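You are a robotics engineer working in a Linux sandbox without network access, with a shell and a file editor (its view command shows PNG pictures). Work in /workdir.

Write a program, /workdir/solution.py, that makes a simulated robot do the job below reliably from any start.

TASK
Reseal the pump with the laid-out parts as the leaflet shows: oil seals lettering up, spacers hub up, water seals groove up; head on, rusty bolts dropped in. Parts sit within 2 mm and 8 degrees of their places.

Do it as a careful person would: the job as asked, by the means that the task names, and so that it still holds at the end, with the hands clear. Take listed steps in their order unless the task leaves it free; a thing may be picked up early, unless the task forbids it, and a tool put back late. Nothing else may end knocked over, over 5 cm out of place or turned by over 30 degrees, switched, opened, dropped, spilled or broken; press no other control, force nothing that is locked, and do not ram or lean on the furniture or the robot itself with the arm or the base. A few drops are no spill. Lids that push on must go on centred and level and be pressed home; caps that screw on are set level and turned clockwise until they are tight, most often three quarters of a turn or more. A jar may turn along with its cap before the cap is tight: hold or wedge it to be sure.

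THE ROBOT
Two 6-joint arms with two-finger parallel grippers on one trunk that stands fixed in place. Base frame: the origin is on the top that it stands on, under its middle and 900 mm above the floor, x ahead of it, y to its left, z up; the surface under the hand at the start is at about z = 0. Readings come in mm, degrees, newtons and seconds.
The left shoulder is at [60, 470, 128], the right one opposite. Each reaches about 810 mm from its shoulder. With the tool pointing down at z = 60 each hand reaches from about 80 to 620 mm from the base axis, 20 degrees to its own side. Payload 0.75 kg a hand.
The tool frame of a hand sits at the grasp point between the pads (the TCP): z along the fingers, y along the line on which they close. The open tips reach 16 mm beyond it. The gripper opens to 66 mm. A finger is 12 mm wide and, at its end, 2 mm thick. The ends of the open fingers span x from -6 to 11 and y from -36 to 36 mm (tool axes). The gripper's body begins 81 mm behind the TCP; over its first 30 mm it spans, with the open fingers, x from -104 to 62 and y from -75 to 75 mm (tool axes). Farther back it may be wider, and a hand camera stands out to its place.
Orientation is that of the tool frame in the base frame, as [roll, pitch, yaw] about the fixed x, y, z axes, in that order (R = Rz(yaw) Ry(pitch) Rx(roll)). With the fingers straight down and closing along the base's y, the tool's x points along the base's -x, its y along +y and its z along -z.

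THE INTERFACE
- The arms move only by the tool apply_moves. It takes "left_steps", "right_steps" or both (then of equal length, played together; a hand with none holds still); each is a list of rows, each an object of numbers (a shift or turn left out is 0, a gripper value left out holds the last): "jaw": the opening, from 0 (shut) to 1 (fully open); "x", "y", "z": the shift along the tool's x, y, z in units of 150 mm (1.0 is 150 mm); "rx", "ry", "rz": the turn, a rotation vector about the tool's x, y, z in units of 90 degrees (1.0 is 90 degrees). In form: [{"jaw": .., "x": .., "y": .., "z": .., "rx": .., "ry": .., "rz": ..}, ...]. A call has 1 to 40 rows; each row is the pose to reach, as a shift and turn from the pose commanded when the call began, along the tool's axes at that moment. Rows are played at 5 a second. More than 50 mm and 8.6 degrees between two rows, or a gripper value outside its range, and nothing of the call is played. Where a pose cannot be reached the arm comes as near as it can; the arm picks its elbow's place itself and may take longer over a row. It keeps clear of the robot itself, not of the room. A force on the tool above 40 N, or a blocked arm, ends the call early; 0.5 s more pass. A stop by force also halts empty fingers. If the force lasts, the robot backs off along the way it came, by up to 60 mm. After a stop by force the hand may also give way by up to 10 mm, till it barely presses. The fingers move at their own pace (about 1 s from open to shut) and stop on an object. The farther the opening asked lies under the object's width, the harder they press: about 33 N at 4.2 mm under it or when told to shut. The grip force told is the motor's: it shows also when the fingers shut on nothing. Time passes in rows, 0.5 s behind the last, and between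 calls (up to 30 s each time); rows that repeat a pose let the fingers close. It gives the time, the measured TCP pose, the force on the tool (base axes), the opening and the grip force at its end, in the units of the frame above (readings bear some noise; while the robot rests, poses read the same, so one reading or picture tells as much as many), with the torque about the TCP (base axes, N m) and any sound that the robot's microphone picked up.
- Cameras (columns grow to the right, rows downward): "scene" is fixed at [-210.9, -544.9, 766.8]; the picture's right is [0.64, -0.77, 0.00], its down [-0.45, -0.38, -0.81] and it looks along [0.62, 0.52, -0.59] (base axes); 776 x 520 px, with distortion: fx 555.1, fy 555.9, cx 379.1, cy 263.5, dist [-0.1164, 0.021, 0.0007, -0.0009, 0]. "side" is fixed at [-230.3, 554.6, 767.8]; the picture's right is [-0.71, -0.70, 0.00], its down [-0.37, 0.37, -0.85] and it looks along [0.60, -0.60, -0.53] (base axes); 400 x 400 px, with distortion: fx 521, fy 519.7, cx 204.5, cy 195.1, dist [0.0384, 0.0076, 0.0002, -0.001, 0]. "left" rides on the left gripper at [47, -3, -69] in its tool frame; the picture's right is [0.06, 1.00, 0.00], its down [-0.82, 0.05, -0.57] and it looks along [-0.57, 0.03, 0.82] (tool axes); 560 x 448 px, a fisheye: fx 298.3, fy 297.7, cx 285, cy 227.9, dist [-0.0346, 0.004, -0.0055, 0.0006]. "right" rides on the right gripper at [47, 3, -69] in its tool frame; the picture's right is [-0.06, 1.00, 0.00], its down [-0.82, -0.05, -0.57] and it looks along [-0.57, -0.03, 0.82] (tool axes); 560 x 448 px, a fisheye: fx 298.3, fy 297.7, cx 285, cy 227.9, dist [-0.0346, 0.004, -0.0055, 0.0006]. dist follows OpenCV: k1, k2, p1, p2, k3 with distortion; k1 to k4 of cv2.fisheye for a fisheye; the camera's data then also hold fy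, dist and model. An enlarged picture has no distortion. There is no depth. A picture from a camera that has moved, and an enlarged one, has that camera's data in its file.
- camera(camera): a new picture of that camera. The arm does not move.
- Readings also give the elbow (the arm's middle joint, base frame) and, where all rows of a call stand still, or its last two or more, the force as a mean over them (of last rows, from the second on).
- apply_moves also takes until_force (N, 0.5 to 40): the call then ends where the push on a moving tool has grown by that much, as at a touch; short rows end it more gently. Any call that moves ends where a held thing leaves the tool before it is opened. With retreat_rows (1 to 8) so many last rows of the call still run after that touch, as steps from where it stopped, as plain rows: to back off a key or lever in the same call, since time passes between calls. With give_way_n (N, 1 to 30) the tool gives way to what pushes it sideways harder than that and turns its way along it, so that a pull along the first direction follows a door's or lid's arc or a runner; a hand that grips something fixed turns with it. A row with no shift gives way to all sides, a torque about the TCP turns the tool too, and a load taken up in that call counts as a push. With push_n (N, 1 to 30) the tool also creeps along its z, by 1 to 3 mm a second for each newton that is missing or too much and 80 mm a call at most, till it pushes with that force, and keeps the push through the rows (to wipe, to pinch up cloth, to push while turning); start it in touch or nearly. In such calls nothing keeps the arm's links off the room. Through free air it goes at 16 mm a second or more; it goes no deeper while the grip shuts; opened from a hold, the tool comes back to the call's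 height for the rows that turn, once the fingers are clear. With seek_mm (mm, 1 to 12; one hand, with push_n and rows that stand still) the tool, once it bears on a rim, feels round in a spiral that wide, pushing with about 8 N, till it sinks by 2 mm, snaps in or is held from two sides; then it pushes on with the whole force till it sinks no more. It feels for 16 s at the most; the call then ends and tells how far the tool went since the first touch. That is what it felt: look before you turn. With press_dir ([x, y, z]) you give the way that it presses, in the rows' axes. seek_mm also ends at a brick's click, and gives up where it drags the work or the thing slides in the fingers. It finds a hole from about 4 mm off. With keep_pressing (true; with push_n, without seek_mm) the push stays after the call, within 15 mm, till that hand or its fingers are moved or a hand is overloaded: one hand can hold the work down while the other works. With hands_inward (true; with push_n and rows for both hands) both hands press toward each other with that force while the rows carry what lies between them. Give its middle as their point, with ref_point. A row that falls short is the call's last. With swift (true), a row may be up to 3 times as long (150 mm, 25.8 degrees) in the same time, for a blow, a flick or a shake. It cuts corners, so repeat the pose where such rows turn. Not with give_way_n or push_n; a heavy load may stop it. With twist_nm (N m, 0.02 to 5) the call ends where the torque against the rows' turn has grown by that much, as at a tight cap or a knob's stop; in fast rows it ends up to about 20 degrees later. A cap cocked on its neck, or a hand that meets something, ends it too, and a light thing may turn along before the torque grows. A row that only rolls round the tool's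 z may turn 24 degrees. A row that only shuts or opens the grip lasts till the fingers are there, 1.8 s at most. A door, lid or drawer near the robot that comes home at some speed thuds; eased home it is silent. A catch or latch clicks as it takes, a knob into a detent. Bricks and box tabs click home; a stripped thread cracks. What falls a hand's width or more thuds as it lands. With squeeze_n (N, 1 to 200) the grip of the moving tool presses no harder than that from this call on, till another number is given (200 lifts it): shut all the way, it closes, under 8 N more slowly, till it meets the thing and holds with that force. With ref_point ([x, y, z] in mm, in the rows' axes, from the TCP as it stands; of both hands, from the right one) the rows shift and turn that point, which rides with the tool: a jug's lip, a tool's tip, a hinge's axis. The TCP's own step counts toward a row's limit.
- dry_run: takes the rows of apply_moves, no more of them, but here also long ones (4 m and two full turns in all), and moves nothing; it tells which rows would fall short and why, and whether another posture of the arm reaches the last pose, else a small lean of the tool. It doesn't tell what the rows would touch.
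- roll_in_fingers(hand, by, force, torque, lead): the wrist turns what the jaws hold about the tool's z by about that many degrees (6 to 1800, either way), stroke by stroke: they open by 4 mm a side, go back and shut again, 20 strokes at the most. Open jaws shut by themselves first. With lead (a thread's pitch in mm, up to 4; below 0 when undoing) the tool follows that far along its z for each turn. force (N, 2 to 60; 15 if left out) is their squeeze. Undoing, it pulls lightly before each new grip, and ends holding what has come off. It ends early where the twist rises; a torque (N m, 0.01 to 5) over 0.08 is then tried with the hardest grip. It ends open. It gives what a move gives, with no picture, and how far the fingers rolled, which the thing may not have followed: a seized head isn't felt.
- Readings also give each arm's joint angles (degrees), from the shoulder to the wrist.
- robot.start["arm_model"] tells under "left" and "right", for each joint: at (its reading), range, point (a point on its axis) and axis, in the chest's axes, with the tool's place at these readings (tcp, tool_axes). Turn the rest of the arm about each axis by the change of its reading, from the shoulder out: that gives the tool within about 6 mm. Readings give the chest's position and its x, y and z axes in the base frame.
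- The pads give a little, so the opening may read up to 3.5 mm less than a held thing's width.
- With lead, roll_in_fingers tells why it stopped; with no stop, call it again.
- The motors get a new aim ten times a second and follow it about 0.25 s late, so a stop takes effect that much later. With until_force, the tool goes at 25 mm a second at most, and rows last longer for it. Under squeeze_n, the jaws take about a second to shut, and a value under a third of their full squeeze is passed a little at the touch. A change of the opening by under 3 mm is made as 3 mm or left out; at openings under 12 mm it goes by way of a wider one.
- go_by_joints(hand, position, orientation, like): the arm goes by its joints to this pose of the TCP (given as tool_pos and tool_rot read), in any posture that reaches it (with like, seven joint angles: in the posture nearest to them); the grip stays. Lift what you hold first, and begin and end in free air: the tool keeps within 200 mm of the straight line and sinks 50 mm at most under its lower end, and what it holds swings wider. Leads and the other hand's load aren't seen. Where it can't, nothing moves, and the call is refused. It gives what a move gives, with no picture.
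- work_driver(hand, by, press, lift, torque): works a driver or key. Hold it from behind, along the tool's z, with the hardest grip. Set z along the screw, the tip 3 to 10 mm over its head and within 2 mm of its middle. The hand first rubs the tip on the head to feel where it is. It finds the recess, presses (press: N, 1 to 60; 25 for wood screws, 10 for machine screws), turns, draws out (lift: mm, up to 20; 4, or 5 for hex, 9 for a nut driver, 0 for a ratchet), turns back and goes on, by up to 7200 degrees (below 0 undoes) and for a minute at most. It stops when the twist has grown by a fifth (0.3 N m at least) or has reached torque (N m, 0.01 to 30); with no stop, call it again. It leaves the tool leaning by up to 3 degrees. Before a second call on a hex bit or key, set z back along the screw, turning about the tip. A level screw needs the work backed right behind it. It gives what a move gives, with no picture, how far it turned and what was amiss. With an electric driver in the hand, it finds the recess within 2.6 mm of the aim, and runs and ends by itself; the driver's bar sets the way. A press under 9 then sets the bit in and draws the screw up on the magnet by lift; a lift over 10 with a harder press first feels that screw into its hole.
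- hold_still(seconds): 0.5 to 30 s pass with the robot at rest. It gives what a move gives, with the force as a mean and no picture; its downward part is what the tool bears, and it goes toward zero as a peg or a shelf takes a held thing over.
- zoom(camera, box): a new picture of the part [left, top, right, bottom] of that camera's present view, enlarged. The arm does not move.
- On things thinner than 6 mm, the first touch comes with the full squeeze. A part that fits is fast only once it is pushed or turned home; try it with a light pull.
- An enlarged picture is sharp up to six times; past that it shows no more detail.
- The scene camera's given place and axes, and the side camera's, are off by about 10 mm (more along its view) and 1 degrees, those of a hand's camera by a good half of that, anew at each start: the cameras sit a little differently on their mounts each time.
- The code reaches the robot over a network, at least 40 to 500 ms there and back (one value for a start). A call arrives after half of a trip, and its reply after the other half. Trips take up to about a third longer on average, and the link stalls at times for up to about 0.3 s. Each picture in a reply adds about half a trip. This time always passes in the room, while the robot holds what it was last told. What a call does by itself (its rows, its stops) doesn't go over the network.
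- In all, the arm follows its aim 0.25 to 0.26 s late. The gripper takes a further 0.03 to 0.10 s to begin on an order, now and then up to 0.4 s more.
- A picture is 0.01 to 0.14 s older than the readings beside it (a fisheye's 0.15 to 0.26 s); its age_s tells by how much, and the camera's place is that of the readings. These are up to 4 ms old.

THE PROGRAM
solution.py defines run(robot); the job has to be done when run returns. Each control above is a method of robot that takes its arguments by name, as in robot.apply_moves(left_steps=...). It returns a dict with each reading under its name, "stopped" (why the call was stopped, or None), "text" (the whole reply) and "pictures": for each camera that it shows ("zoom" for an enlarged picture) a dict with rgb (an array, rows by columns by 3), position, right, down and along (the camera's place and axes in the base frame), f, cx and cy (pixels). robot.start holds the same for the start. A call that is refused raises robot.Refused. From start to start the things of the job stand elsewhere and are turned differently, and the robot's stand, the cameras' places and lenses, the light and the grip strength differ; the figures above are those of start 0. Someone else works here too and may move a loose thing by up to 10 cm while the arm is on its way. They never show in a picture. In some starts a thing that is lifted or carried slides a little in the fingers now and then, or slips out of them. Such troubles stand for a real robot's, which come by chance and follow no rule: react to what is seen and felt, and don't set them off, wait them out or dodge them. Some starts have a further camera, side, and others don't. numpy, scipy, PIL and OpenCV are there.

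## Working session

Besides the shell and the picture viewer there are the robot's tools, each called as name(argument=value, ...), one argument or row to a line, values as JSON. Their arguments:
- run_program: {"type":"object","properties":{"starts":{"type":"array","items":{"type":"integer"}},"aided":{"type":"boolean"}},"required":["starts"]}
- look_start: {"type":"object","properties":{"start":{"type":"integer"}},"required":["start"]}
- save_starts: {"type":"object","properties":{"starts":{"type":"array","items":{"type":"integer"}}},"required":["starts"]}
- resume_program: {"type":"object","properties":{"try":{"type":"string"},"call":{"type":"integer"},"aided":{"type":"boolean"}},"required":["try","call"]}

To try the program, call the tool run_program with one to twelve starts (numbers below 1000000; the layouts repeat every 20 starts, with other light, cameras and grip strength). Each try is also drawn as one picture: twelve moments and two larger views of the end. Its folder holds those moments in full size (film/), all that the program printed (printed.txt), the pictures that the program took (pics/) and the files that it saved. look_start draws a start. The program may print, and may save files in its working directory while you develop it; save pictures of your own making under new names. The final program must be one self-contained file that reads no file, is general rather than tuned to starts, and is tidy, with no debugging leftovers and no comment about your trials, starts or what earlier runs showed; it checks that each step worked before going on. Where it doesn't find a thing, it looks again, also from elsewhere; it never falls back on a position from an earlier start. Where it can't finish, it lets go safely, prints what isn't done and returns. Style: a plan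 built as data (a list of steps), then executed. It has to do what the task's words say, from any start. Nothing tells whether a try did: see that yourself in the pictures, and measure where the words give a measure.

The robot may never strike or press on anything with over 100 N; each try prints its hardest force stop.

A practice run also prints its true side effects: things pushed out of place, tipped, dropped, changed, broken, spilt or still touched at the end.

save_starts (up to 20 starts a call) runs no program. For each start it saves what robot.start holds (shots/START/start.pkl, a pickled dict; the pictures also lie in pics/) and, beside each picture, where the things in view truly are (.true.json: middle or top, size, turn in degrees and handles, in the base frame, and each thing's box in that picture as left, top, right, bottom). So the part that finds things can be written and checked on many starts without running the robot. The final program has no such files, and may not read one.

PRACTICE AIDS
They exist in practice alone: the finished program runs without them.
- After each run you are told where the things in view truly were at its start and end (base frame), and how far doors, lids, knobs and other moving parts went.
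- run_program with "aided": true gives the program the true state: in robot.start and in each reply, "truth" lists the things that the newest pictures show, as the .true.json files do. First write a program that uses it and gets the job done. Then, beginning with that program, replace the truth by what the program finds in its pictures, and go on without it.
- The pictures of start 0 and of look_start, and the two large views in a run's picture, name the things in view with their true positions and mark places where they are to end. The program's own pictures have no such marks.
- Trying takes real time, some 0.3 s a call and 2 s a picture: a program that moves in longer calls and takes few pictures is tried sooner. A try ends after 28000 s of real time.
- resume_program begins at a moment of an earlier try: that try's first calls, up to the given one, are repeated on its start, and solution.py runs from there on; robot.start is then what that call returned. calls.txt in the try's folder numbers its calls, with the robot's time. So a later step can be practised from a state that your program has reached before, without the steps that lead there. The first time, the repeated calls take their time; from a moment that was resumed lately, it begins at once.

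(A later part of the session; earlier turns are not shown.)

run_program(
  starts=[56,35,62,41,34,67,36,42,61,50,59,64],
)

```text
start 56: the program ran to its end; ended at 296 s after 164 calls; force stops 3, the hardest at 40 N; side effects: none; picture: runs/039_start56/film.png
truly, at the start (base frame, mm): oil seal middle [437.0, -51.0, 2.0], turned -37.0 degrees; oil seal middle [513.0, 76.0, 2.0], turned -78.0 degrees; oil seal middle [217.0, -161.0, 2.0], turned -88.0 degrees; clean brass spacer middle [424.0, 70.0, 4.0], turned 20.0 degrees; clean brass spacer middle [342.0, -73.0, 6.0], turned 33.0 degrees; scuffed brass spacer middle [333.0, -248.0, 4.0], turned -93.0 degrees; water seal middle [474.0, 89.0, 3.0], turned -177.0 degrees; water seal middle [268.0, -159.0, 3.0], turned -65.0 degrees; water seal middle [369.0, 80.0, 3.0], turned -98.0 degrees; brass pump head middle [567.0, -40.0, 24.0], turned 170.0 degrees; rusty bolt middle [435.0, -15.0, 4.0], turned 1.0 degrees; rusty bolt middle [368.0, 11.0, 4.0], turned 4.0 degrees; rusty bolt middle [305.0, 19.0, 4.0], turned -178.0 degrees; rusty bolt middle [240.0, 20.0, 4.0], turned -75.0 degrees; rusty bolt middle [221.0, -52.0, 4.0], turned -94.0 degrees; right pump plunger middle [390.0, 180.0, 84.0], slid to -3.5 (shut -4.0, open 4.0)
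truly, at the end (base frame, mm): oil seal middle [437.0, -51.0, 2.0], turned -37.0 degrees; oil seal middle [513.0, 76.0, 2.0], turned -78.0 degrees; oil seal middle [217.0, -161.0, 2.0], turned -88.0 degrees; clean brass spacer middle [424.0, 70.0, 4.0], turned 20.0 degrees; clean brass spacer middle [342.0, -73.0, 6.0], turned 33.0 degrees; scuffed brass spacer middle [333.0, -248.0, 4.0], turned -93.0 degrees; water seal middle [474.0, 89.0, 3.0], turned -177.0 degrees; water seal middle [268.0, -159.0, 3.0], turned -65.0 degrees; water seal middle [369.0, 80.0, 3.0], turned -98.0 degrees; brass pump head middle [579.0, -27.0, 24.0], turned 176.0 degrees; rusty bolt middle [435.0, -15.0, 4.0], turned 1.0 degrees; rusty bolt middle [368.0, 11.0, 4.0], turned 4.0 degrees; rusty bolt middle [305.0, 19.0, 4.0], turned -178.0 degrees; rusty bolt middle [240.0, 20.0, 4.0], turned -75.0 degrees; rusty bolt middle [221.0, -52.0, 4.0], turned -94.0 degrees; valve plug middle [549.0, -25.0, 51.0], turned 176.0 degrees
truly, parts that move: right pump plunger slides from -4 (shut) to 4 (open) mm: -3.5 at the start, -3.5 to -3.5 on the way, -3.5 at the end; torn carton flap turns from 0 (shut) to 120 (open) degrees: -0 at the start, -0 to -0 on the way, -0 at the end; left pump plunger slides from -4 (shut) to 4 (open) mm: -0 at the start, -0 to -0 on the way, -0 at the end; middle pump plunger slides from -4 (shut) to 4 (open) mm: 3.5 at the start, 3.5 to 3.5 on the way, 3.5 at the end
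hop hop hop hop X calls 164 real 624

start 35: the program ran to its end; ended at 288 s after 130 calls; force stops 0; side effects: none; picture: runs/039_start35/film.png
truly, at the start (base frame, mm): oil seal middle [223.0, -113.0, 2.0], turned -62.0 degrees; oil seal middle [395.0, 8.0, 2.0], turned -83.0 degrees; oil seal middle [523.0, -62.0, 2.0], turned 7.0 degrees; clean brass spacer middle [288.0, -80.0, 6.0], turned -49.0 degrees; clean brass spacer middle [245.0, -161.0, 4.0], turned 160.0 degrees; scuffed brass spacer middle [388.0, 69.0, 4.0], turned -89.0 degrees; water seal middle [347.0, -79.0, 4.0], turned 169.0 degrees; water seal middle [539.0, 78.0, 3.0], turned 138.0 degrees; water seal middle [479.0, 94.0, 3.0], turned 81.0 degrees; brass pump head middle [534.0, 11.0, 24.0], turned -4.0 degrees; rusty bolt middle [396.0, -32.0, 4.0], turned 5.0 degrees; rusty bolt middle [310.0, 20.0, 4.0], turned -3.0 degrees; rusty bolt middle [276.0, -22.0, 4.0], turned -178.0 degrees; rusty bolt middle [260.0, 22.0, 4.0], turned -87.0 degrees; rusty bolt middle [212.0, 4.0, 4.0], turned -97.0 degrees; right pump plunger middle [390.0, 180.0, 84.0], slid to -3.5 (shut -4.0, open 4.0)
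truly, at the end (base frame, mm): oil seal middle [223.0, -113.0, 2.0], turned -62.0 degrees; oil seal middle [395.0, 8.0, 2.0], turned -83.0 degrees; oil seal middle [523.0, -62.0, 2.0], turned 7.0 degrees; clean brass spacer middle [288.0, -80.0, 6.0], turned -49.0 degrees; clean brass spacer middle [245.0, -161.0, 4.0], turned 160.0 degrees; scuffed brass spacer middle [388.0, 69.0, 4.0], turned -89.0 degrees; water seal middle [347.0, -79.0, 4.0], turned 169.0 degrees; water seal middle [539.0, 78.0, 3.0], turned 138.0 degrees; water seal middle [479.0, 94.0, 3.0], turned 81.0 degrees; brass pump head middle [390.0, 211.0, 106.0], turned -90.0 degrees; rusty bolt middle [396.0, -32.0, 4.0], turned 5.0 degrees; rusty bolt middle [310.0, 20.0, 4.0], turned -3.0 degrees; rusty bolt middle [276.0, -22.0, 4.0], turned -178.0 degrees; rusty bolt middle [260.0, 22.0, 4.0], turned -87.0 degrees; rusty bolt middle [212.0, 4.0, 4.0], turned -97.0 degrees; valve plug middle [390.0, 241.0, 133.0], turned -90.0 degrees
truly, parts that move: right pump plunger slides from -4 (shut) to 4 (open) mm: -3.5 at the start, -3.5 to -3.5 on the way, -3.5 at the end; torn carton flap turns from 0 (shut) to 120 (open) degrees: -0 at the start, -0 to -0 on the way, -0 at the end; left pump plunger slides from -4 (shut) to 4 (open) mm: -0 at the start, -0 to -0 on the way, -0 at the end; middle pump plunger slides from -4 (shut) to 4 (open) mm: 3.5 at the start, 3.5 to 3.5 on the way, 3.5 at the end
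hop j17.8 j17.8 OK calls 130 real 611

start 62: the program ran to its end; ended at 321 s after 124 calls; force stops 0; side effects: none; picture: runs/039_start62/film.png
truly, at the start (base frame, mm): oil seal middle [329.0, -233.0, 2.0], turned -99.0 degrees; oil seal middle [224.0, -145.0, 2.0], turned 34.0 degrees; oil seal middle [358.0, -76.0, 4.0], turned 111.0 degrees; clean brass spacer middle [393.0, -234.0, 4.0], turned -95.0 degrees; clean brass spacer middle [407.0, 60.0, 4.0], turned 178.0 degrees; scuffed brass spacer middle [296.0, -141.0, 4.0], turned 29.0 degrees; water seal middle [226.0, -193.0, 3.0], turned 178.0 degrees; water seal middle [457.0, 82.0, 3.0], turned -98.0 degrees; water seal middle [363.0, 59.0, 3.0], turned -125.0 degrees; brass pump head middle [544.0, -20.0, 24.0], turned -31.0 degrees; rusty bolt middle [405.0, -74.0, 4.0], turned 22.0 degrees; rusty bolt middle [426.0, -1.0, 4.0], turned -31.0 degrees; rusty bolt middle [286.0, 24.0, 4.0], turned 158.0 degrees; rusty bolt middle [230.0, 16.0, 4.0], turned -96.0 degrees; rusty bolt middle [221.0, -60.0, 4.0], turned -89.0 degrees; right pump plunger middle [390.0, 180.0, 84.0], slid to -3.5 (shut -4.0, open 4.0)
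truly, at the end (base frame, mm): oil seal middle [329.0, -233.0, 2.0], turned -99.0 degrees; oil seal middle [224.0, -145.0, 2.0], turned 34.0 degrees; oil seal middle [358.0, -76.0, 4.0], turned 111.0 degrees; clean brass spacer middle [393.0, -234.0, 4.0], turned -95.0 degrees; clean brass spacer middle [407.0, 60.0, 4.0], turned 178.0 degrees; scuffed brass spacer middle [296.0, -141.0, 4.0], turned 29.0 degrees; water seal middle [226.0, -193.0, 3.0], turned 178.0 degrees; water seal middle [457.0, 82.0, 3.0], turned -98.0 degrees; water seal middle [363.0, 59.0, 3.0], turned -125.0 degrees; brass pump head middle [390.0, 212.0, 106.0], turned -91.0 degrees; rusty bolt middle [405.0, -74.0, 4.0], turned 22.0 degrees; rusty bolt middle [426.0, -1.0, 4.0], turned -31.0 degrees; rusty bolt middle [286.0, 24.0, 4.0], turned 158.0 degrees; rusty bolt middle [230.0, 16.0, 4.0], turned -96.0 degrees; rusty bolt middle [221.0, -60.0, 4.0], turned -89.0 degrees; valve plug middle [390.0, 212.0, 133.0], turned -91.0 degrees
truly, parts that move: right pump plunger slides from -4 (shut) to 4 (open) mm: -3.5 at the start, -3.5 to -3.5 on the way, -3.5 at the end; pump hand wheel turns from 0 (shut) to 360 (open) degrees: 0 at the start, 0 to 0 on the way, 0 at the end; torn carton flap turns from 0 (shut) to 120 (open) degrees: -0 at the start, -0 to -0 on the way, -0 at the end; middle pump plunger slides from -4 (shut) to 4 (open) mm: 3.5 at the start, 3.5 to 3.5 on the way, 3.5 at the end; left pump plunger slides from -4 (shut) to 4 (open) mm: -0 at the start, -0 to -0 on the way, -0 at the end
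hop j17.9 j17.9 OK calls 124 real 677

start 41: the program ran to its end; ended at 314 s after 146 calls; force stops 0; side effects: none; picture: runs/039_start41/film.png
truly, at the start (base frame, mm): oil seal middle [324.0, -214.0, 2.0], turned -2.0 degrees; oil seal middle [276.0, -209.0, 2.0], turned 106.0 degrees; oil seal middle [318.0, -80.0, 4.0], turned 34.0 degrees; clean brass spacer middle [543.0, -61.0, 4.0], turned -45.0 degrees; clean brass spacer middle [452.0, 40.0, 4.0], turned 134.0 degrees; scuffed brass spacer middle [463.0, -279.0, 4.0], turned 82.0 degrees; water seal middle [217.0, 67.0, 3.0], turned -147.0 degrees; water seal middle [390.0, -218.0, 3.0], turned 125.0 degrees; water seal middle [365.0, 61.0, 3.0], turned -22.0 degrees; brass pump head middle [561.0, 75.0, 24.0], turned 42.0 degrees; rusty bolt middle [475.0, -30.0, 4.0], turned 13.0 degrees; rusty bolt middle [322.0, 21.0, 4.0], turned -4.0 degrees; rusty bolt middle [285.0, -20.0, 4.0], turned -172.0 degrees; rusty bolt middle [227.0, 15.0, 4.0], turned -86.0 degrees; rusty bolt middle [319.0, -133.0, 4.0], turned -80.0 degrees; right pump plunger middle [390.0, 180.0, 84.0], slid to -3.5 (shut -4.0, open 4.0)
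truly, at the end (base frame, mm): oil seal middle [324.0, -214.0, 2.0], turned -2.0 degrees; oil seal middle [276.0, -209.0, 2.0], turned 106.0 degrees; oil seal middle [318.0, -80.0, 4.0], turned 34.0 degrees; clean brass spacer middle [543.0, -61.0, 4.0], turned -45.0 degrees; clean brass spacer middle [452.0, 40.0, 4.0], turned 134.0 degrees; scuffed brass spacer middle [463.0, -279.0, 4.0], turned 82.0 degrees; water seal middle [217.0, 67.0, 3.0], turned -147.0 degrees; water seal middle [390.0, -218.0, 3.0], turned 125.0 degrees; water seal middle [365.0, 61.0, 3.0], turned -22.0 degrees; brass pump head middle [392.0, 210.0, 106.0], turned -92.0 degrees; rusty bolt middle [475.0, -30.0, 4.0], turned 13.0 degrees; rusty bolt middle [322.0, 21.0, 4.0], turned -4.0 degrees; rusty bolt middle [285.0, -20.0, 4.0], turned -172.0 degrees; rusty bolt middle [227.0, 15.0, 4.0], turned -86.0 degrees; rusty bolt middle [319.0, -133.0, 4.0], turned -80.0 degrees; valve plug middle [391.0, 180.0, 133.0], turned -92.0 degrees
truly, parts that move: right pump plunger slides from -4 (shut) to 4 (open) mm: -3.5 at the start, -3.5 to -3.5 on the way, -3.5 at the end; torn carton flap turns from 0 (shut) to 120 (open) degrees: -0 at the start, -0 to -0 on the way, -0 at the end; left pump plunger slides from -4 (shut) to 4 (open) mm: -0 at the start, -0 to -0 on the way, -0 at the end; middle pump plunger slides from -4 (shut) to 4 (open) mm: 3.5 at the start, 3.5 to 3.5 on the way, 3.5 at the end
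hop hop j17.9 j17.9 OK calls 146 real 694

start 34: the program ran to its end; ended at 278 s after 115 calls; force stops 0; side effects: none; picture: runs/039_start34/film.png
truly, at the start (base frame, mm): oil seal middle [411.0, 182.0, 2.0], turned 56.0 degrees; oil seal middle [261.0, -119.0, 2.0], turned -174.0 degrees; oil seal middle [375.0, 43.0, 2.0], turned 27.0 degrees; clean brass spacer middle [533.0, -103.0, 4.0], turned 34.0 degrees; clean brass spacer middle [414.0, 129.0, 4.0], turned 133.0 degrees; scuffed brass spacer middle [561.0, -17.0, 4.0], turned -92.0 degrees; water seal middle [275.0, -162.0, 3.0], turned -40.0 degrees; water seal middle [223.0, -29.0, 3.0], turned 101.0 degrees; water seal middle [533.0, 112.0, 3.0], turned -82.0 degrees; brass pump head middle [543.0, 186.0, 24.0], turned -174.0 degrees; rusty bolt middle [510.0, 36.0, 4.0], turned 25.0 degrees; rusty bolt middle [480.0, 107.0, 4.0], turned 17.0 degrees; rusty bolt middle [271.0, 123.0, 4.0], turned 179.0 degrees; rusty bolt middle [227.0, 120.0, 4.0], turned -96.0 degrees; rusty bolt middle [217.0, 47.0, 4.0], turned -66.0 degrees; middle pump plunger middle [390.0, 310.0, 91.0], slid to 3.5 (shut -4.0, open 4.0)
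truly, at the end (base frame, mm): oil seal middle [411.0, 182.0, 2.0], turned 56.0 degrees; oil seal middle [261.0, -119.0, 2.0], turned -174.0 degrees; oil seal middle [375.0, 43.0, 2.0], turned 27.0 degrees; clean brass spacer middle [533.0, -103.0, 4.0], turned 34.0 degrees; clean brass spacer middle [414.0, 129.0, 4.0], turned 133.0 degrees; scuffed brass spacer middle [561.0, -17.0, 4.0], turned -92.0 degrees; water seal middle [275.0, -162.0, 3.0], turned -40.0 degrees; water seal middle [223.0, -29.0, 3.0], turned 101.0 degrees; water seal middle [533.0, 112.0, 3.0], turned -82.0 degrees; brass pump head middle [391.0, 310.0, 106.0], turned -90.0 degrees; rusty bolt middle [510.0, 36.0, 4.0], turned 25.0 degrees; rusty bolt middle [480.0, 107.0, 4.0], turned 17.0 degrees; rusty bolt middle [271.0, 123.0, 4.0], turned 179.0 degrees; rusty bolt middle [227.0, 120.0, 4.0], turned -96.0 degrees; rusty bolt middle [217.0, 47.0, 4.0], turned -66.0 degrees; valve plug middle [391.0, 310.0, 133.0], turned -90.0 degrees
truly, parts that move: middle pump plunger slides from -4 (shut) to 4 (open) mm: 3.5 at the start, 3.5 to 3.5 on the way, 3.5 at the end; left pump plunger slides from -4 (shut) to 4 (open) mm: -0 at the start, -0 to -0 on the way, -0 at the end; torn carton flap turns from 0 (shut) to 120 (open) degrees: -0 at the start, -0 to -0 on the way, -0 at the end; right pump plunger slides from -4 (shut) to 4 (open) mm: -3.5 at the start, -3.5 to -3.5 on the way, -3.5 at the end
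hop j17.9 j17.9 OK calls 115 real 596

start 67: the program ran to its end; ended at 295 s after 132 calls; force stops 0; side effects: none; picture: runs/039_start67/film.png
truly, at the start (base frame, mm): oil seal middle [427.0, -263.0, 2.0], turned -118.0 degrees; oil seal middle [306.0, -250.0, 2.0], turned -25.0 degrees; oil seal middle [455.0, 58.0, 2.0], turned -33.0 degrees; clean brass spacer middle [403.0, -4.0, 4.0], turned -16.0 degrees; clean brass spacer middle [247.0, -211.0, 4.0], turned -30.0 degrees; scuffed brass spacer middle [367.0, 62.0, 4.0], turned -169.0 degrees; water seal middle [302.0, -72.0, 4.0], turned 129.0 degrees; water seal middle [471.0, 7.0, 3.0], turned -169.0 degrees; water seal middle [538.0, -92.0, 3.0], turned 92.0 degrees; brass pump head middle [543.0, 47.0, 24.0], turned 80.0 degrees; rusty bolt middle [476.0, -52.0, 4.0], turned 22.0 degrees; rusty bolt middle [307.0, 35.0, 4.0], turned -10.0 degrees; rusty bolt middle [293.0, -22.0, 4.0], turned -166.0 degrees; rusty bolt middle [242.0, 10.0, 4.0], turned -94.0 degrees; rusty bolt middle [228.0, -53.0, 4.0], turned -85.0 degrees; right pump plunger middle [390.0, 180.0, 84.0], slid to -3.5 (shut -4.0, open 4.0)
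truly, at the end (base frame, mm): oil seal middle [427.0, -263.0, 2.0], turned -118.0 degrees; oil seal middle [306.0, -250.0, 2.0], turned -25.0 degrees; oil seal middle [492.0, 97.0, 2.0], turned -6.0 degrees; clean brass spacer middle [403.0, -4.0, 4.0], turned -16.0 degrees; clean brass spacer middle [247.0, -211.0, 4.0], turned -30.0 degrees; scuffed brass spacer middle [367.0, 62.0, 4.0], turned -169.0 degrees; water seal middle [302.0, -72.0, 4.0], turned 129.0 degrees; water seal middle [471.0, 7.0, 3.0], turned -169.0 degrees; water seal middle [538.0, -92.0, 3.0], turned 92.0 degrees; brass pump head middle [391.0, 210.0, 106.0], turned -91.0 degrees; rusty bolt middle [476.0, -52.0, 4.0], turned 22.0 degrees; rusty bolt middle [307.0, 35.0, 4.0], turned -10.0 degrees; rusty bolt middle [293.0, -22.0, 4.0], turned -166.0 degrees; rusty bolt middle [242.0, 10.0, 4.0], turned -94.0 degrees; rusty bolt middle [228.0, -53.0, 4.0], turned -85.0 degrees; valve plug middle [391.0, 180.0, 133.0], turned -91.0 degrees
truly, parts that move: right pump plunger slides from -4 (shut) to 4 (open) mm: -3.5 at the start, -3.5 to -3.5 on the way, -3.5 at the end; torn carton flap turns from 0 (shut) to 120 (open) degrees: -0 at the start, -0 to -0 on the way, -0 at the end; middle pump plunger slides from -4 (shut) to 4 (open) mm: 3.5 at the start, 3.5 to 3.5 on the way, 3.5 at the end; left pump plunger slides from -4 (shut) to 4 (open) mm: -0 at the start, -0 to -0 on the way, -0 at the end; pump hand wheel turns from 0 (shut) to 360 (open) degrees: 0 at the start, 0 to 0 on the way, 0 at the end
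hop j18.0 j18.0 OK calls 132 real 639

start 36: the program ran to its end; ended at 314 s after 164 calls; force stops 5, the hardest at 40 N; side effects: none; picture: runs/039_start36/film.png
truly, at the start (base frame, mm): oil seal middle [437.0, -51.0, 2.0], turned -37.0 degrees; oil seal middle [513.0, 76.0, 2.0], turned -78.0 degrees; oil seal middle [217.0, -161.0, 2.0], turned -88.0 degrees; clean brass spacer middle [424.0, 70.0, 4.0], turned 20.0 degrees; clean brass spacer middle [342.0, -73.0, 6.0], turned 33.0 degrees; scuffed brass spacer middle [333.0, -248.0, 4.0], turned -93.0 degrees; water seal middle [474.0, 89.0, 3.0], turned -177.0 degrees; water seal middle [268.0, -159.0, 3.0], turned -65.0 degrees; water seal middle [369.0, 80.0, 3.0], turned -98.0 degrees; brass pump head middle [567.0, -40.0, 24.0], turned 170.0 degrees; rusty bolt middle [435.0, -15.0, 4.0], turned 1.0 degrees; rusty bolt middle [368.0, 11.0, 4.0], turned 4.0 degrees; rusty bolt middle [305.0, 19.0, 4.0], turned -178.0 degrees; rusty bolt middle [240.0, 20.0, 4.0], turned -75.0 degrees; rusty bolt middle [221.0, -52.0, 4.0], turned -94.0 degrees; middle pump plunger middle [390.0, 210.0, 91.0], slid to 3.5 (shut -4.0, open 4.0)
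truly, at the end (base frame, mm): oil seal middle [437.0, -51.0, 2.0], turned -37.0 degrees; oil seal middle [513.0, 76.0, 2.0], turned -78.0 degrees; oil seal middle [217.0, -161.0, 2.0], turned -88.0 degrees; clean brass spacer middle [424.0, 70.0, 4.0], turned 20.0 degrees; clean brass spacer middle [342.0, -73.0, 6.0], turned 33.0 degrees; scuffed brass spacer middle [333.0, -248.0, 4.0], turned -93.0 degrees; water seal middle [479.0, 180.0, 3.0], turned -159.0 degrees; water seal middle [268.0, -159.0, 3.0], turned -65.0 degrees; water seal middle [369.0, 80.0, 3.0], turned -98.0 degrees; brass pump head middle [391.0, 210.0, 106.0], turned -91.0 degrees; rusty bolt middle [435.0, -15.0, 4.0], turned 1.0 degrees; rusty bolt middle [368.0, 11.0, 4.0], turned 4.0 degrees; rusty bolt middle [305.0, 19.0, 4.0], turned -178.0 degrees; rusty bolt middle [240.0, 20.0, 4.0], turned -75.0 degrees; rusty bolt middle [221.0, -52.0, 4.0], turned -94.0 degrees; valve plug middle [391.0, 210.0, 133.0], turned -90.0 degrees
truly, parts that move: middle pump plunger slides from -4 (shut) to 4 (open) mm: 3.5 at the start, 3.5 to 3.5 on the way, 3.5 at the end; pump hand wheel turns from 0 (shut) to 360 (open) degrees: 0 at the start, 0 to 0 on the way, 0 at the end; torn carton flap turns from 0 (shut) to 120 (open) degrees: -0 at the start, -0 to -0 on the way, -0 at the end; left pump plunger slides from -4 (shut) to 4 (open) mm: -0 at the start, -0 to -0 on the way, -0 at the end; right pump plunger slides from -4 (shut) to 4 (open) mm: -3.5 at the start, -3.5 to -3.5 on the way, -3.5 at the end
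hop hop j18.0 j18.0 OK calls 164 real 705

start 42: the program ran to its end; ended at 321 s after 126 calls; force stops 0; side effects: none; picture: runs/039_start42/film.png
truly, at the start (base frame, mm): oil seal middle [329.0, -233.0, 2.0], turned -99.0 degrees; oil seal middle [224.0, -145.0, 2.0], turned 34.0 degrees; oil seal middle [358.0, -76.0, 4.0], turned 111.0 degrees; clean brass spacer middle [393.0, -234.0, 4.0], turned -95.0 degrees; clean brass spacer middle [407.0, 60.0, 4.0], turned 178.0 degrees; scuffed brass spacer middle [296.0, -141.0, 4.0], turned 29.0 degrees; water seal middle [226.0, -193.0, 3.0], turned 178.0 degrees; water seal middle [457.0, 82.0, 3.0], turned -98.0 degrees; water seal middle [363.0, 59.0, 3.0], turned -125.0 degrees; brass pump head middle [544.0, -20.0, 24.0], turned -31.0 degrees; rusty bolt middle [405.0, -74.0, 4.0], turned 22.0 degrees; rusty bolt middle [426.0, -1.0, 4.0], turned -31.0 degrees; rusty bolt middle [286.0, 24.0, 4.0], turned 158.0 degrees; rusty bolt middle [230.0, 16.0, 4.0], turned -96.0 degrees; rusty bolt middle [221.0, -60.0, 4.0], turned -89.0 degrees; right pump plunger middle [390.0, 180.0, 84.0], slid to -3.5 (shut -4.0, open 4.0)
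truly, at the end (base frame, mm): oil seal middle [329.0, -233.0, 2.0], turned -99.0 degrees; oil seal middle [224.0, -145.0, 2.0], turned 34.0 degrees; oil seal middle [358.0, -76.0, 4.0], turned 111.0 degrees; clean brass spacer middle [393.0, -234.0, 4.0], turned -95.0 degrees; clean brass spacer middle [407.0, 60.0, 4.0], turned 178.0 degrees; scuffed brass spacer middle [296.0, -141.0, 4.0], turned 29.0 degrees; water seal middle [226.0, -193.0, 3.0], turned 178.0 degrees; water seal middle [530.0, 65.0, 3.0], turned -101.0 degrees; water seal middle [363.0, 59.0, 3.0], turned -125.0 degrees; brass pump head middle [391.0, 212.0, 106.0], turned -91.0 degrees; rusty bolt middle [405.0, -74.0, 4.0], turned 22.0 degrees; rusty bolt middle [426.0, -1.0, 4.0], turned -31.0 degrees; rusty bolt middle [286.0, 24.0, 4.0], turned 158.0 degrees; rusty bolt middle [230.0, 16.0, 4.0], turned -96.0 degrees; rusty bolt middle [221.0, -60.0, 4.0], turned -89.0 degrees; valve plug middle [391.0, 212.0, 133.0], turned -91.0 degrees
truly, parts that move: right pump plunger slides from -4 (shut) to 4 (open) mm: -3.5 at the start, -3.5 to -3.5 on the way, -3.5 at the end; pump hand wheel turns from 0 (shut) to 360 (open) degrees: 0 at the start, 0 to 0 on the way, 0 at the end; torn carton flap turns from 0 (shut) to 120 (open) degrees: -0 at the start, -0 to -0 on the way, -0 at the end; left pump plunger slides from -4 (shut) to 4 (open) mm: -0 at the start, -0 to -0 on the way, -0 at the end; middle pump plunger slides from -4 (shut) to 4 (open) mm: 3.5 at the start, 3.5 to 3.5 on the way, 3.5 at the end
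hop j17.9 j17.9 OK calls 126 real 657

start 61: the program ran to its end; ended at 467 s after 214 calls; force stops 3, the hardest at 40 N; side effects: none; picture: runs/039_start61/film.png
truly, at the start (base frame, mm): oil seal middle [324.0, -214.0, 2.0], turned -2.0 degrees; oil seal middle [276.0, -209.0, 2.0], turned 106.0 degrees; oil seal middle [318.0, -80.0, 4.0], turned 34.0 degrees; clean brass spacer middle [543.0, -61.0, 4.0], turned -45.0 degrees; clean brass spacer middle [452.0, 40.0, 4.0], turned 134.0 degrees; scuffed brass spacer middle [463.0, -279.0, 4.0], turned 82.0 degrees; water seal middle [217.0, 67.0, 3.0], turned -147.0 degrees; water seal middle [390.0, -218.0, 3.0], turned 125.0 degrees; water seal middle [365.0, 61.0, 3.0], turned -22.0 degrees; brass pump head middle [561.0, 75.0, 24.0], turned 42.0 degrees; rusty bolt middle [475.0, -30.0, 4.0], turned 13.0 degrees; rusty bolt middle [322.0, 21.0, 4.0], turned -4.0 degrees; rusty bolt middle [285.0, -20.0, 4.0], turned -172.0 degrees; rusty bolt middle [227.0, 15.0, 4.0], turned -86.0 degrees; rusty bolt middle [319.0, -133.0, 4.0], turned -80.0 degrees; right pump plunger middle [390.0, 180.0, 84.0], slid to -3.5 (shut -4.0, open 4.0)
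truly, at the end (base frame, mm): oil seal middle [324.0, -214.0, 2.0], turned -2.0 degrees; oil seal middle [276.0, -209.0, 2.0], turned 106.0 degrees; oil seal middle [318.0, -80.0, 4.0], turned 34.0 degrees; clean brass spacer middle [543.0, -61.0, 4.0], turned -45.0 degrees; clean brass spacer middle [452.0, 40.0, 4.0], turned 134.0 degrees; scuffed brass spacer middle [463.0, -279.0, 4.0], turned 82.0 degrees; water seal middle [217.0, 67.0, 3.0], turned -147.0 degrees; water seal middle [390.0, -218.0, 3.0], turned 125.0 degrees; water seal middle [365.0, 61.0, 3.0], turned -22.0 degrees; brass pump head middle [397.0, 209.0, 106.0], turned -90.0 degrees; rusty bolt middle [475.0, -30.0, 4.0], turned 13.0 degrees; rusty bolt middle [322.0, 21.0, 4.0], turned -4.0 degrees; rusty bolt middle [285.0, -20.0, 4.0], turned -172.0 degrees; rusty bolt middle [227.0, 15.0, 4.0], turned -86.0 degrees; rusty bolt middle [319.0, -133.0, 4.0], turned -80.0 degrees; valve plug middle [397.0, 209.0, 133.0], turned -90.0 degrees
truly, parts that move: right pump plunger slides from -4 (shut) to 4 (open) mm: -3.5 at the start, -3.5 to -3.5 on the way, -3.5 at the end; pump hand wheel turns from 0 (shut) to 360 (open) degrees: 0 at the start, 0 to 0 on the way, 0 at the end; torn carton flap turns from 0 (shut) to 120 (open) degrees: -0 at the start, -0 to -0 on the way, -0 at the end; middle pump plunger slides from -4 (shut) to 4 (open) mm: 3.5 at the start, 3.5 to 3.5 on the way, 3.5 at the end
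hop hop j17.8 j17.8 j17.8 j17.8 T calls 214 real 963

start 50: the program ran to its end; ended at 470 s after 205 calls; force stops 1, the hardest at 40 N; side effects: none; picture: runs/039_start50/film.png
truly, at the start (base frame, mm): oil seal middle [329.0, -211.0, 2.0], turned -171.0 degrees; oil seal middle [478.0, 38.0, 2.0], turned 149.0 degrees; oil seal middle [273.0, -170.0, 2.0], turned 35.0 degrees; clean brass spacer middle [427.0, -85.0, 4.0], turned 97.0 degrees; clean brass spacer middle [329.0, -3.0, 4.0], turned 83.0 degrees; scuffed brass spacer middle [416.0, -9.0, 4.0], turned -29.0 degrees; water seal middle [216.0, 33.0, 3.0], turned -169.0 degrees; water seal middle [237.0, -273.0, 3.0], turned -116.0 degrees; water seal middle [387.0, -261.0, 3.0], turned 116.0 degrees; brass pump head middle [527.0, -82.0, 24.0], turned -2.0 degrees; rusty bolt middle [389.0, -128.0, 4.0], turned -8.0 degrees; rusty bolt middle [375.0, 39.0, 4.0], turned -2.0 degrees; rusty bolt middle [280.0, -48.0, 4.0], turned 178.0 degrees; rusty bolt middle [222.0, -35.0, 4.0], turned -93.0 degrees; rusty bolt middle [221.0, -144.0, 4.0], turned -75.0 degrees; right pump plunger middle [390.0, 130.0, 84.0], slid to -3.5 (shut -4.0, open 4.0)
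truly, at the end (base frame, mm): oil seal middle [329.0, -211.0, 2.0], turned -171.0 degrees; oil seal middle [478.0, 38.0, 2.0], turned 149.0 degrees; oil seal middle [273.0, -170.0, 2.0], turned 35.0 degrees; clean brass spacer middle [415.0, -93.0, 4.0], turned 101.0 degrees; clean brass spacer middle [329.0, -3.0, 4.0], turned 83.0 degrees; scuffed brass spacer middle [416.0, -9.0, 4.0], turned -29.0 degrees; water seal middle [216.0, 33.0, 3.0], turned -169.0 degrees; water seal middle [237.0, -273.0, 3.0], turned -116.0 degrees; water seal middle [387.0, -261.0, 3.0], turned 116.0 degrees; brass pump head middle [390.0, 161.0, 106.0], turned -91.0 degrees; rusty bolt middle [389.0, -128.0, 4.0], turned -8.0 degrees; rusty bolt middle [375.0, 39.0, 4.0], turned -2.0 degrees; rusty bolt middle [280.0, -48.0, 4.0], turned 178.0 degrees; rusty bolt middle [222.0, -35.0, 4.0], turned -93.0 degrees; rusty bolt middle [221.0, -144.0, 4.0], turned -75.0 degrees; valve plug middle [390.0, 131.0, 133.0], turned -91.0 degrees
truly, parts that move: right pump plunger slides from -4 (shut) to 4 (open) mm: -3.5 at the start, -3.5 to -3.5 on the way, -3.5 at the end; torn carton flap turns from 0 (shut) to 120 (open) degrees: -0 at the start, -0 to -0 on the way, -0 at the end; left pump plunger slides from -4 (shut) to 4 (open) mm: -0 at the start, -0 to -0 on the way, -0 at the end; middle pump plunger slides from -4 (shut) to 4 (open) mm: 3.5 at the start, 3.5 to 3.5 on the way, 3.5 at the end
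hop hop j17.7 j17.7 OK calls 205 real 933

start 59: the program ran to its end; ended at 283 s after 121 calls; force stops 0; side effects: none; picture: runs/039_start59/film.png
truly, at the start (base frame, mm): oil seal middle [206.0, -166.0, 2.0], turned -19.0 degrees; oil seal middle [364.0, 57.0, 2.0], turned -58.0 degrees; oil seal middle [503.0, -239.0, 2.0], turned 170.0 degrees; clean brass spacer middle [479.0, 15.0, 4.0], turned -180.0 degrees; clean brass spacer middle [266.0, -52.0, 6.0], turned 171.0 degrees; scuffed brass spacer middle [431.0, 71.0, 4.0], turned 18.0 degrees; water seal middle [298.0, 87.0, 3.0], turned -28.0 degrees; water seal middle [318.0, -221.0, 3.0], turned 72.0 degrees; water seal middle [305.0, -172.0, 3.0], turned -17.0 degrees; brass pump head middle [554.0, 92.0, 24.0], turned -4.0 degrees; rusty bolt middle [418.0, -9.0, 4.0], turned 13.0 degrees; rusty bolt middle [315.0, 25.0, 4.0], turned 8.0 degrees; rusty bolt middle [274.0, -10.0, 4.0], turned 168.0 degrees; rusty bolt middle [221.0, 16.0, 4.0], turned -91.0 degrees; rusty bolt middle [222.0, -86.0, 4.0], turned -75.0 degrees; right pump plunger middle [390.0, 180.0, 84.0], slid to -3.5 (shut -4.0, open 4.0)
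truly, at the end (base frame, mm): oil seal middle [206.0, -166.0, 2.0], turned -19.0 degrees; oil seal middle [364.0, 57.0, 2.0], turned -58.0 degrees; oil seal middle [503.0, -239.0, 2.0], turned 170.0 degrees; clean brass spacer middle [479.0, 15.0, 4.0], turned -180.0 degrees; clean brass spacer middle [266.0, -52.0, 6.0], turned 171.0 degrees; scuffed brass spacer middle [431.0, 71.0, 4.0], turned 18.0 degrees; water seal middle [298.0, 87.0, 3.0], turned -28.0 degrees; water seal middle [318.0, -221.0, 3.0], turned 72.0 degrees; water seal middle [305.0, -172.0, 3.0], turned -17.0 degrees; brass pump head middle [391.0, 211.0, 106.0], turned -90.0 degrees; rusty bolt middle [418.0, -9.0, 4.0], turned 13.0 degrees; rusty bolt middle [315.0, 25.0, 4.0], turned 8.0 degrees; rusty bolt middle [274.0, -10.0, 4.0], turned 168.0 degrees; rusty bolt middle [221.0, 16.0, 4.0], turned -91.0 degrees; rusty bolt middle [222.0, -86.0, 4.0], turned -75.0 degrees; valve plug middle [391.0, 211.0, 133.0], turned -90.0 degrees
truly, parts that move: right pump plunger slides from -4 (shut) to 4 (open) mm: -3.5 at the start, -3.5 to -3.5 on the way, -3.5 at the end; torn carton flap turns from 0 (shut) to 120 (open) degrees: -0 at the start, -0 to -0 on the way, -0 at the end; middle pump plunger slides from -4 (shut) to 4 (open) mm: 3.5 at the start, 3.5 to 3.5 on the way, 3.5 at the end; left pump plunger slides from -4 (shut) to 4 (open) mm: -0 at the start, -0 to -0 on the way, -0 at the end
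hop j17.6 j17.6 OK calls 121 real 617

start 64: the program ran to its end; ended at 302 s after 118 calls; force stops 0; side effects: none; picture: runs/039_start64/film.png
truly, at the start (base frame, mm): oil seal middle [503.0, 139.0, 2.0], turned -124.0 degrees; oil seal middle [526.0, -23.0, 2.0], turned -17.0 degrees; oil seal middle [306.0, -132.0, 2.0], turned 90.0 degrees; clean brass spacer middle [410.0, -167.0, 4.0], turned 95.0 degrees; clean brass spacer middle [458.0, 103.0, 4.0], turned 89.0 degrees; scuffed brass spacer middle [300.0, 70.0, 4.0], turned -90.0 degrees; water seal middle [235.0, -158.0, 3.0], turned -61.0 degrees; water seal middle [344.0, 131.0, 3.0], turned -89.0 degrees; water seal middle [267.0, -81.0, 4.0], turned -110.0 degrees; brass pump head middle [490.0, 40.0, 24.0], turned 0.0 degrees; rusty bolt middle [443.0, -18.0, 4.0], turned -9.0 degrees; rusty bolt middle [385.0, 88.0, 4.0], turned 13.0 degrees; rusty bolt middle [275.0, 31.0, 4.0], turned -175.0 degrees; rusty bolt middle [219.0, 59.0, 4.0], turned -100.0 degrees; rusty bolt middle [227.0, -28.0, 4.0], turned -90.0 degrees; right pump plunger middle [390.0, 230.0, 84.0], slid to -3.5 (shut -4.0, open 4.0)
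truly, at the end (base frame, mm): oil seal middle [503.0, 139.0, 2.0], turned -124.0 degrees; oil seal middle [526.0, -23.0, 2.0], turned -17.0 degrees; oil seal middle [306.0, -132.0, 2.0], turned 90.0 degrees; clean brass spacer middle [410.0, -167.0, 4.0], turned 95.0 degrees; clean brass spacer middle [458.0, 103.0, 4.0], turned 89.0 degrees; scuffed brass spacer middle [300.0, 70.0, 4.0], turned -90.0 degrees; water seal middle [235.0, -158.0, 3.0], turned -61.0 degrees; water seal middle [344.0, 131.0, 3.0], turned -89.0 degrees; water seal middle [267.0, -81.0, 4.0], turned -110.0 degrees; brass pump head middle [390.0, 260.0, 106.0], turned -90.0 degrees; rusty bolt middle [443.0, -18.0, 4.0], turned -9.0 degrees; rusty bolt middle [385.0, 88.0, 4.0], turned 13.0 degrees; rusty bolt middle [275.0, 31.0, 4.0], turned -175.0 degrees; rusty bolt middle [219.0, 59.0, 4.0], turned -100.0 degrees; rusty bolt middle [227.0, -28.0, 4.0], turned -90.0 degrees; valve plug middle [390.0, 290.0, 133.0], turned -90.0 degrees
truly, parts that move: right pump plunger slides from -4 (shut) to 4 (open) mm: -3.5 at the start, -3.5 to -3.5 on the way, -3.5 at the end; left pump plunger slides from -4 (shut) to 4 (open) mm: -0 at the start, -0 to -0 on the way, -0 at the end; torn carton flap turns from 0 (shut) to 120 (open) degrees: -0 at the start, -0 to -0 on the way, -0 at the end; middle pump plunger slides from -4 (shut) to 4 (open) mm: 3.5 at the start, 3.5 to 3.5 on the way, 3.5 at the end
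hop j17.6 j17.6 OK calls 118 real 634
```

```bash
cd /workdir; for s in 56 36; do echo == $s; grep -v "inspect\|^\[.*\] pump\|spacers\|stock" runs/039_start$s/out.txt | cut -c1-190; done
```

```text
== 56
[63] head [565.73 -34.47  -0.94] [-0.77  1.03  0.65] -99.60 0.96 18.19 [1.00 1.00 0.00 0.00 0.00 0.93 0.96]
[63] RESULT head [ 175.72 -250.84  -82.24] [  -0.03   -0.19 -100.42]
[63] hop right 38 44 -90 [ 43.66  56.53  36.65 -14.14  64.63  55.34]
[67] round tower [ 3.35 -0.38  4.12]
[70] took head right 29.20 [ 1.63 -1.75  4.98] 22.00 156.80
[75] plug 18.70 [ 9.71 -0.58 49.16] [-0.59  1.26 57.67] 163.20
[76] STOPPED stopped in row 5 (right hand): the force on the tool passed its limit at 40 N (the readings are from after the stop); the commanded pose is now the measured one
[78] lifted 38.84 [ 43.56  56.69  26.53 -14.43  70.93  53.43] [3.70 2.80 -6.70] 0.00
[83] head [567.53 -29.51  -0.74] [1.8  4.96 0.2 ] -94.55 0.83 24.00 [1.00 1.00 1.00 1.00 0.00 0.88 0.48]
[83] RESULT head [ 177.59 -245.91  -82.04] [ -0.03  -0.23 -95.37]
[83] hop right 38 44 -70 [ 45.72  55.06  41.54 -22.41  59.61  63.9 ]
[86] round tower [1.   0.82 0.35]
[88] took head right 26.90 [ 2.82  1.06 -0.06] 22.10 183.30
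[94] plug 21.80 [10.09 -1.99 46.43] [ 0.18  0.24 55.31] 195.80
[101] plug 21.40 [10.75 -4.1  46.79] [ 0.63 -1.84 55.43] 209.40
[108] plug 18.00 [ 8.7  -9.05 46.25] [-1.5  -6.78 54.78] 218.40
[109] STOPPED stopped in row 6 (right hand): the force on the tool passed its limit at 40 N (the readings are from after the stop); the commanded pose is now the measured one
[111] lifted 38.43 [ 45.94  54.05  33.88 -21.47  65.88  59.78] [9.90 9.90 -1.80] 0.00
[116] head [570.12 -29.74  -0.52] [ 2.58 -0.22  0.22] -92.71 0.53 24.00 [0.20 0.50 0.08 0.71 0.00 0.47 0.93]
[118] head [570.51 -29.66  -0.61] [ 2.98 -0.15  0.13] -92.86 0.59 24.00 [0.11 0.71 0.08 0.56 0.00 0.55 0.93]
[118] RESULT head [ 180.57 -246.1   -81.91] [  0.01  -0.29 -93.68]
[118] hop right 26 40 -110 [ 45.25  54.95  41.75 -21.53  58.61  61.67]
[122] round tower [ 2.58 -1.98  2.32]
[126] took head right 28.20 [-1.64 -2.11  3.28] 22.10 243.90
[131] plug 18.40 [10.53 -2.43 47.84] [ 0.57 -0.19 56.67] 250.30
[132] STOPPED stopped in row 5 (right hand): the force on the tool passed its limit at 40 N (the readings are from after the stop); the commanded pose is now the measured one
[134] lifted 32.62 [ 44.8   53.31  36.36 -20.65  62.12  58.68] [3.90 3.60 -5.80] 0.00
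[139] head [572.9  -24.63  -0.69] [ 2.39  5.03 -0.08] -94.00 0.55 24.00 [0.49 0.62 0.47 1.00 0.00 0.42 0.75]
[141] head [572.67 -24.52  -0.41] [2.15 5.14 0.2 ] -93.91 0.57 23.15 [0.40 0.62 0.47 1.00 0.00 0.45 0.77]
[141] RESULT head [ 182.79 -240.99  -81.71] [  0.01  -0.31 -94.72]
[141] hop right 38 44 -50 [ 48.24  59.01  36.21 -32.09  62.97  75.24]
[145] round tower [4.21 1.23 0.45]
[149] took head right 31.30 [ 5.94 -3.96  6.84] 22.00 275.60
[156] plug 18.00 [10.87 -2.93 52.03] [ 1.14 -0.22 60.97] 285.10
[157] STOPPED stopped in row 3 (right hand): the held thing left the tool; the commanded pose is now the measured one
[159] lifted 68.77 [ 48.52  54.69  29.49 -31.77  67.51  71.8 ] [4.20 4.90 -4.80] 0.00
[164] head [573.44 -22.07   1.42] [0.77 2.46 1.83] -93.68 0.72 18.86 [0.17 1.00 0.67 0.00 0.00 0.70 0.84]
[164] RESULT head [ 183.6  -238.55  -79.88] [  0.01  -0.37 -94.5 ]
[164] Traceback (most recent call last):
  File "solution.py", line 22, in run
    w.perform(PLAN[9]); w.out.append('OK')
    ~~~~~~~~~^^^^^^^^^
  File "/tmp/sol_67506319.py", line 2640, in perform
    step.action(self, part, step.place)
    ~~~~~~~~~~~^^^^^^^^^^^^^^^^^^^^^^^^
  File "/tmp/sol_67506319.py", line 2441, in fit_head
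    self.hop(part)
    ~~~~~~~~^^^^^^
  File "solution.py", line 18, in hop
    super().hop(part); s.out.append('hop')
    ~~~~~~~~~~~^^^^^^
  File "/tmp/sol_67506319.py", line 2333, in hop
    arm, grasp, rise, waist, twist = self.plan_hop(part)
                                     ~~~~~~~~~~~~~^^^^^^
  File "/tmp/sol_67506319.py", line 2270, in plan_hop
    raise Failed("there is no way to bring the head nearer")
sol.Failed: there is no way to bring the head nearer

== 36
[63] head [565.01 -34.26  -0.3 ] [ 0.51 -0.76  0.78] -99.52 0.96 9.51 [1.00 1.00 0.00 0.00 0.00 0.91 0.98]
[65] head [565.03 -34.24  -0.49] [ 0.53 -0.74  0.59] -99.52 0.96 8.62 [1.00 1.00 0.00 0.00 0.00 0.94 0.94]
[65] RESULT head [ 175.52 -250.53  -81.87] [   0.02   -0.08 -100.33]
[65] hop right 38 44 -90 [ 43.62  56.27  37.1  -14.18  64.39  55.34]
[71] round tower [ 0.42  0.   -0.01]
[73] took head right 27.30 [ 2.13 -0.19  1.05] 20.80 158.30
[79] plug 23.20 [10.78 -0.86 44.67] [ 0.56  0.87 53.31] 170.90
[84] plug 18.00 [ 8.8  -2.42 51.34] [-1.28 -0.59 60.12] 176.60
[85] STOPPED stopped in row 3 (right hand): the held thing left the tool; the commanded pose is now the measured one
[87] lifted 70.68 [ 43.7   51.32  31.54 -13.43  67.04  54.2 ] [4.40 3.50 -5.70] 0.00
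[92] head [567.09 -29.18   0.19] [2.08 5.08 0.49] -98.03 0.86 21.61 [1.00 0.92 1.00 0.67 0.00 0.81 0.84]
[92] RESULT head [ 177.68 -245.48  -81.37] [ -0.09  -0.16 -98.85]
[92] hop right 26 44 -50 [ 46.21  56.94  37.75 -23.66  63.11  67.09]
[98] round tower [ 1.41 -0.03  1.15]
[102] took head right 28.70 [ 1.2  -0.23  1.98] 20.30 203.30
[109] plug 18.30 [ 9.52 -1.4  47.3 ] [-0.37  0.86 56.19] 212.50
[110] STOPPED stopped in row 7 (right hand): the force on the tool passed its limit at 40 N (the readings are from after the stop); the commanded pose is now the measured one
[112] lifted 10.71 [ 46.26  58.14  29.59 -20.91  69.95  62.87] [-9.40 -11.20 -15.70] 18.00
[113] lifted 31.00 [ 46.25  59.22  23.59 -19.89  74.1   61.13] [-20.10 -20.90 -13.50] 18.00
[116] swung [154.98 116.28  48.09] [ 90.05  57.43  24.07 -31.17  98.59 104.98] [-0.40 -26.70 -12.50] 18.00
[117] STOPPED stopped in row 3 (right hand): the force on the tool passed its limit at 40 N (the readings are from after the stop); the commanded pose is now the measured one
[119] set down 37.76 [ 90.16  57.88  24.7  -29.93  98.24 105.43] [-0.50 -21.10 -13.80] 18.00 232.00
[120] STOPPED stopped in row 3 (right hand): the force on the tool passed its limit at 40 N (the readings are from after the stop); the commanded pose is now the measured one
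[122] set down 14.95 [ 90.19  58.75  27.02 -28.75  97.48 105.88] [0.10 -12.60 -16.50] 18.00 234.80
[123] STOPPED stopped in row 3 (right hand): the force on the tool passed its limit at 40 N (the readings are from after the stop); the commanded pose is now the measured one
[125] set down 7.20 [ 90.24  58.23  29.11 -27.36  96.67 105.96] [-1.10 0.30 -11.50] 18.00 237.80
[126] STOPPED stopped in row 3 (right hand): the force on the tool passed its limit at 40 N (the readings are from after the stop); the commanded pose is now the measured one
[128] set down 1.64 [ 90.16  58.28  29.93 -26.79  96.16 106.01] [-0.30 13.80 -11.00] 18.00 240.40
[133] head [142.17 107.9   -1.04] [ 5.18  1.76 -1.23] -105.29 0.98 48.00 [1.00 1.00 1.00 1.00 1.00 0.99 0.95]
[133] RESULT head [-245.24 -102.35  -82.95] [   0.03   -0.07 -106.11]
[136] seat [-0.34 -0.08 -0.35] [-0.    0.   -0.05] 0.93 [1.00 0.96 1.00 0.70 1.00]
[138] head [142.05 108.41  -0.07] [-0.12  0.51  0.96] -105.31 0.92 40.00 [1.00 1.00 1.00 1.00 1.00 0.99 0.70]
[141] round tower [-0.65  0.96  0.03]
[143] took head left 25.50 [-0.82  0.45 -0.07] 21.00 274.40
[148] plug 18.00 [-10.07   5.36  50.95] [ 0.95 -0.15 56.43] 280.80
[150] head in hand [ 0.95 -0.77  0.29] [-0.18  0.12 -0.25] 0.73 18.00 288.70
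[150] over pump 0 0 [ 2.17  2.2  43.09] [-0.04 -0.21 -0.05] [2.30 -1.20 -5.30]
[152] aligned [ 1.08  0.73 26.29] 292.20
[153] came to [-1.73  0.4   4.09] 294.70
[155] head in hand [ 0.29 -0.92  0.04] [-0.93 -0.32 -0.05] 0.78 18.00 296.70
[155] over pump 0 0 [-2.09  0.03  0.13] [-0.09  0.2  -0.35] [-8.90 7.00 -5.40]
[157] head in hand [-0.51 -0.26 -0.29] [-0.25  0.51 -0.23] 0.75 18.00 301.60
[157] RUBBED [ 0.32  0.88 -0.04] [-0.12  0.19 -0.68] 18.00
[159] head in hand [-0.06  0.36 -0.02] [ 0.32  0.21 -0.06] 0.76 18.00 306.40
[159] RUBBED [1.02 0.06 0.03] [-0.18  0.42 -0.63] 18.00
[164] head [386.83 213.34  80.56] [ 0.38 -0.09 -0.81] 0.06 0.99 46.47 [1.00 1.00 1.00 1.00 1.00 1.00 0.97]
[164] RESULT head [ 0.82 -0.46 -1.03] [ 0.03 -0.04 -0.76]
```

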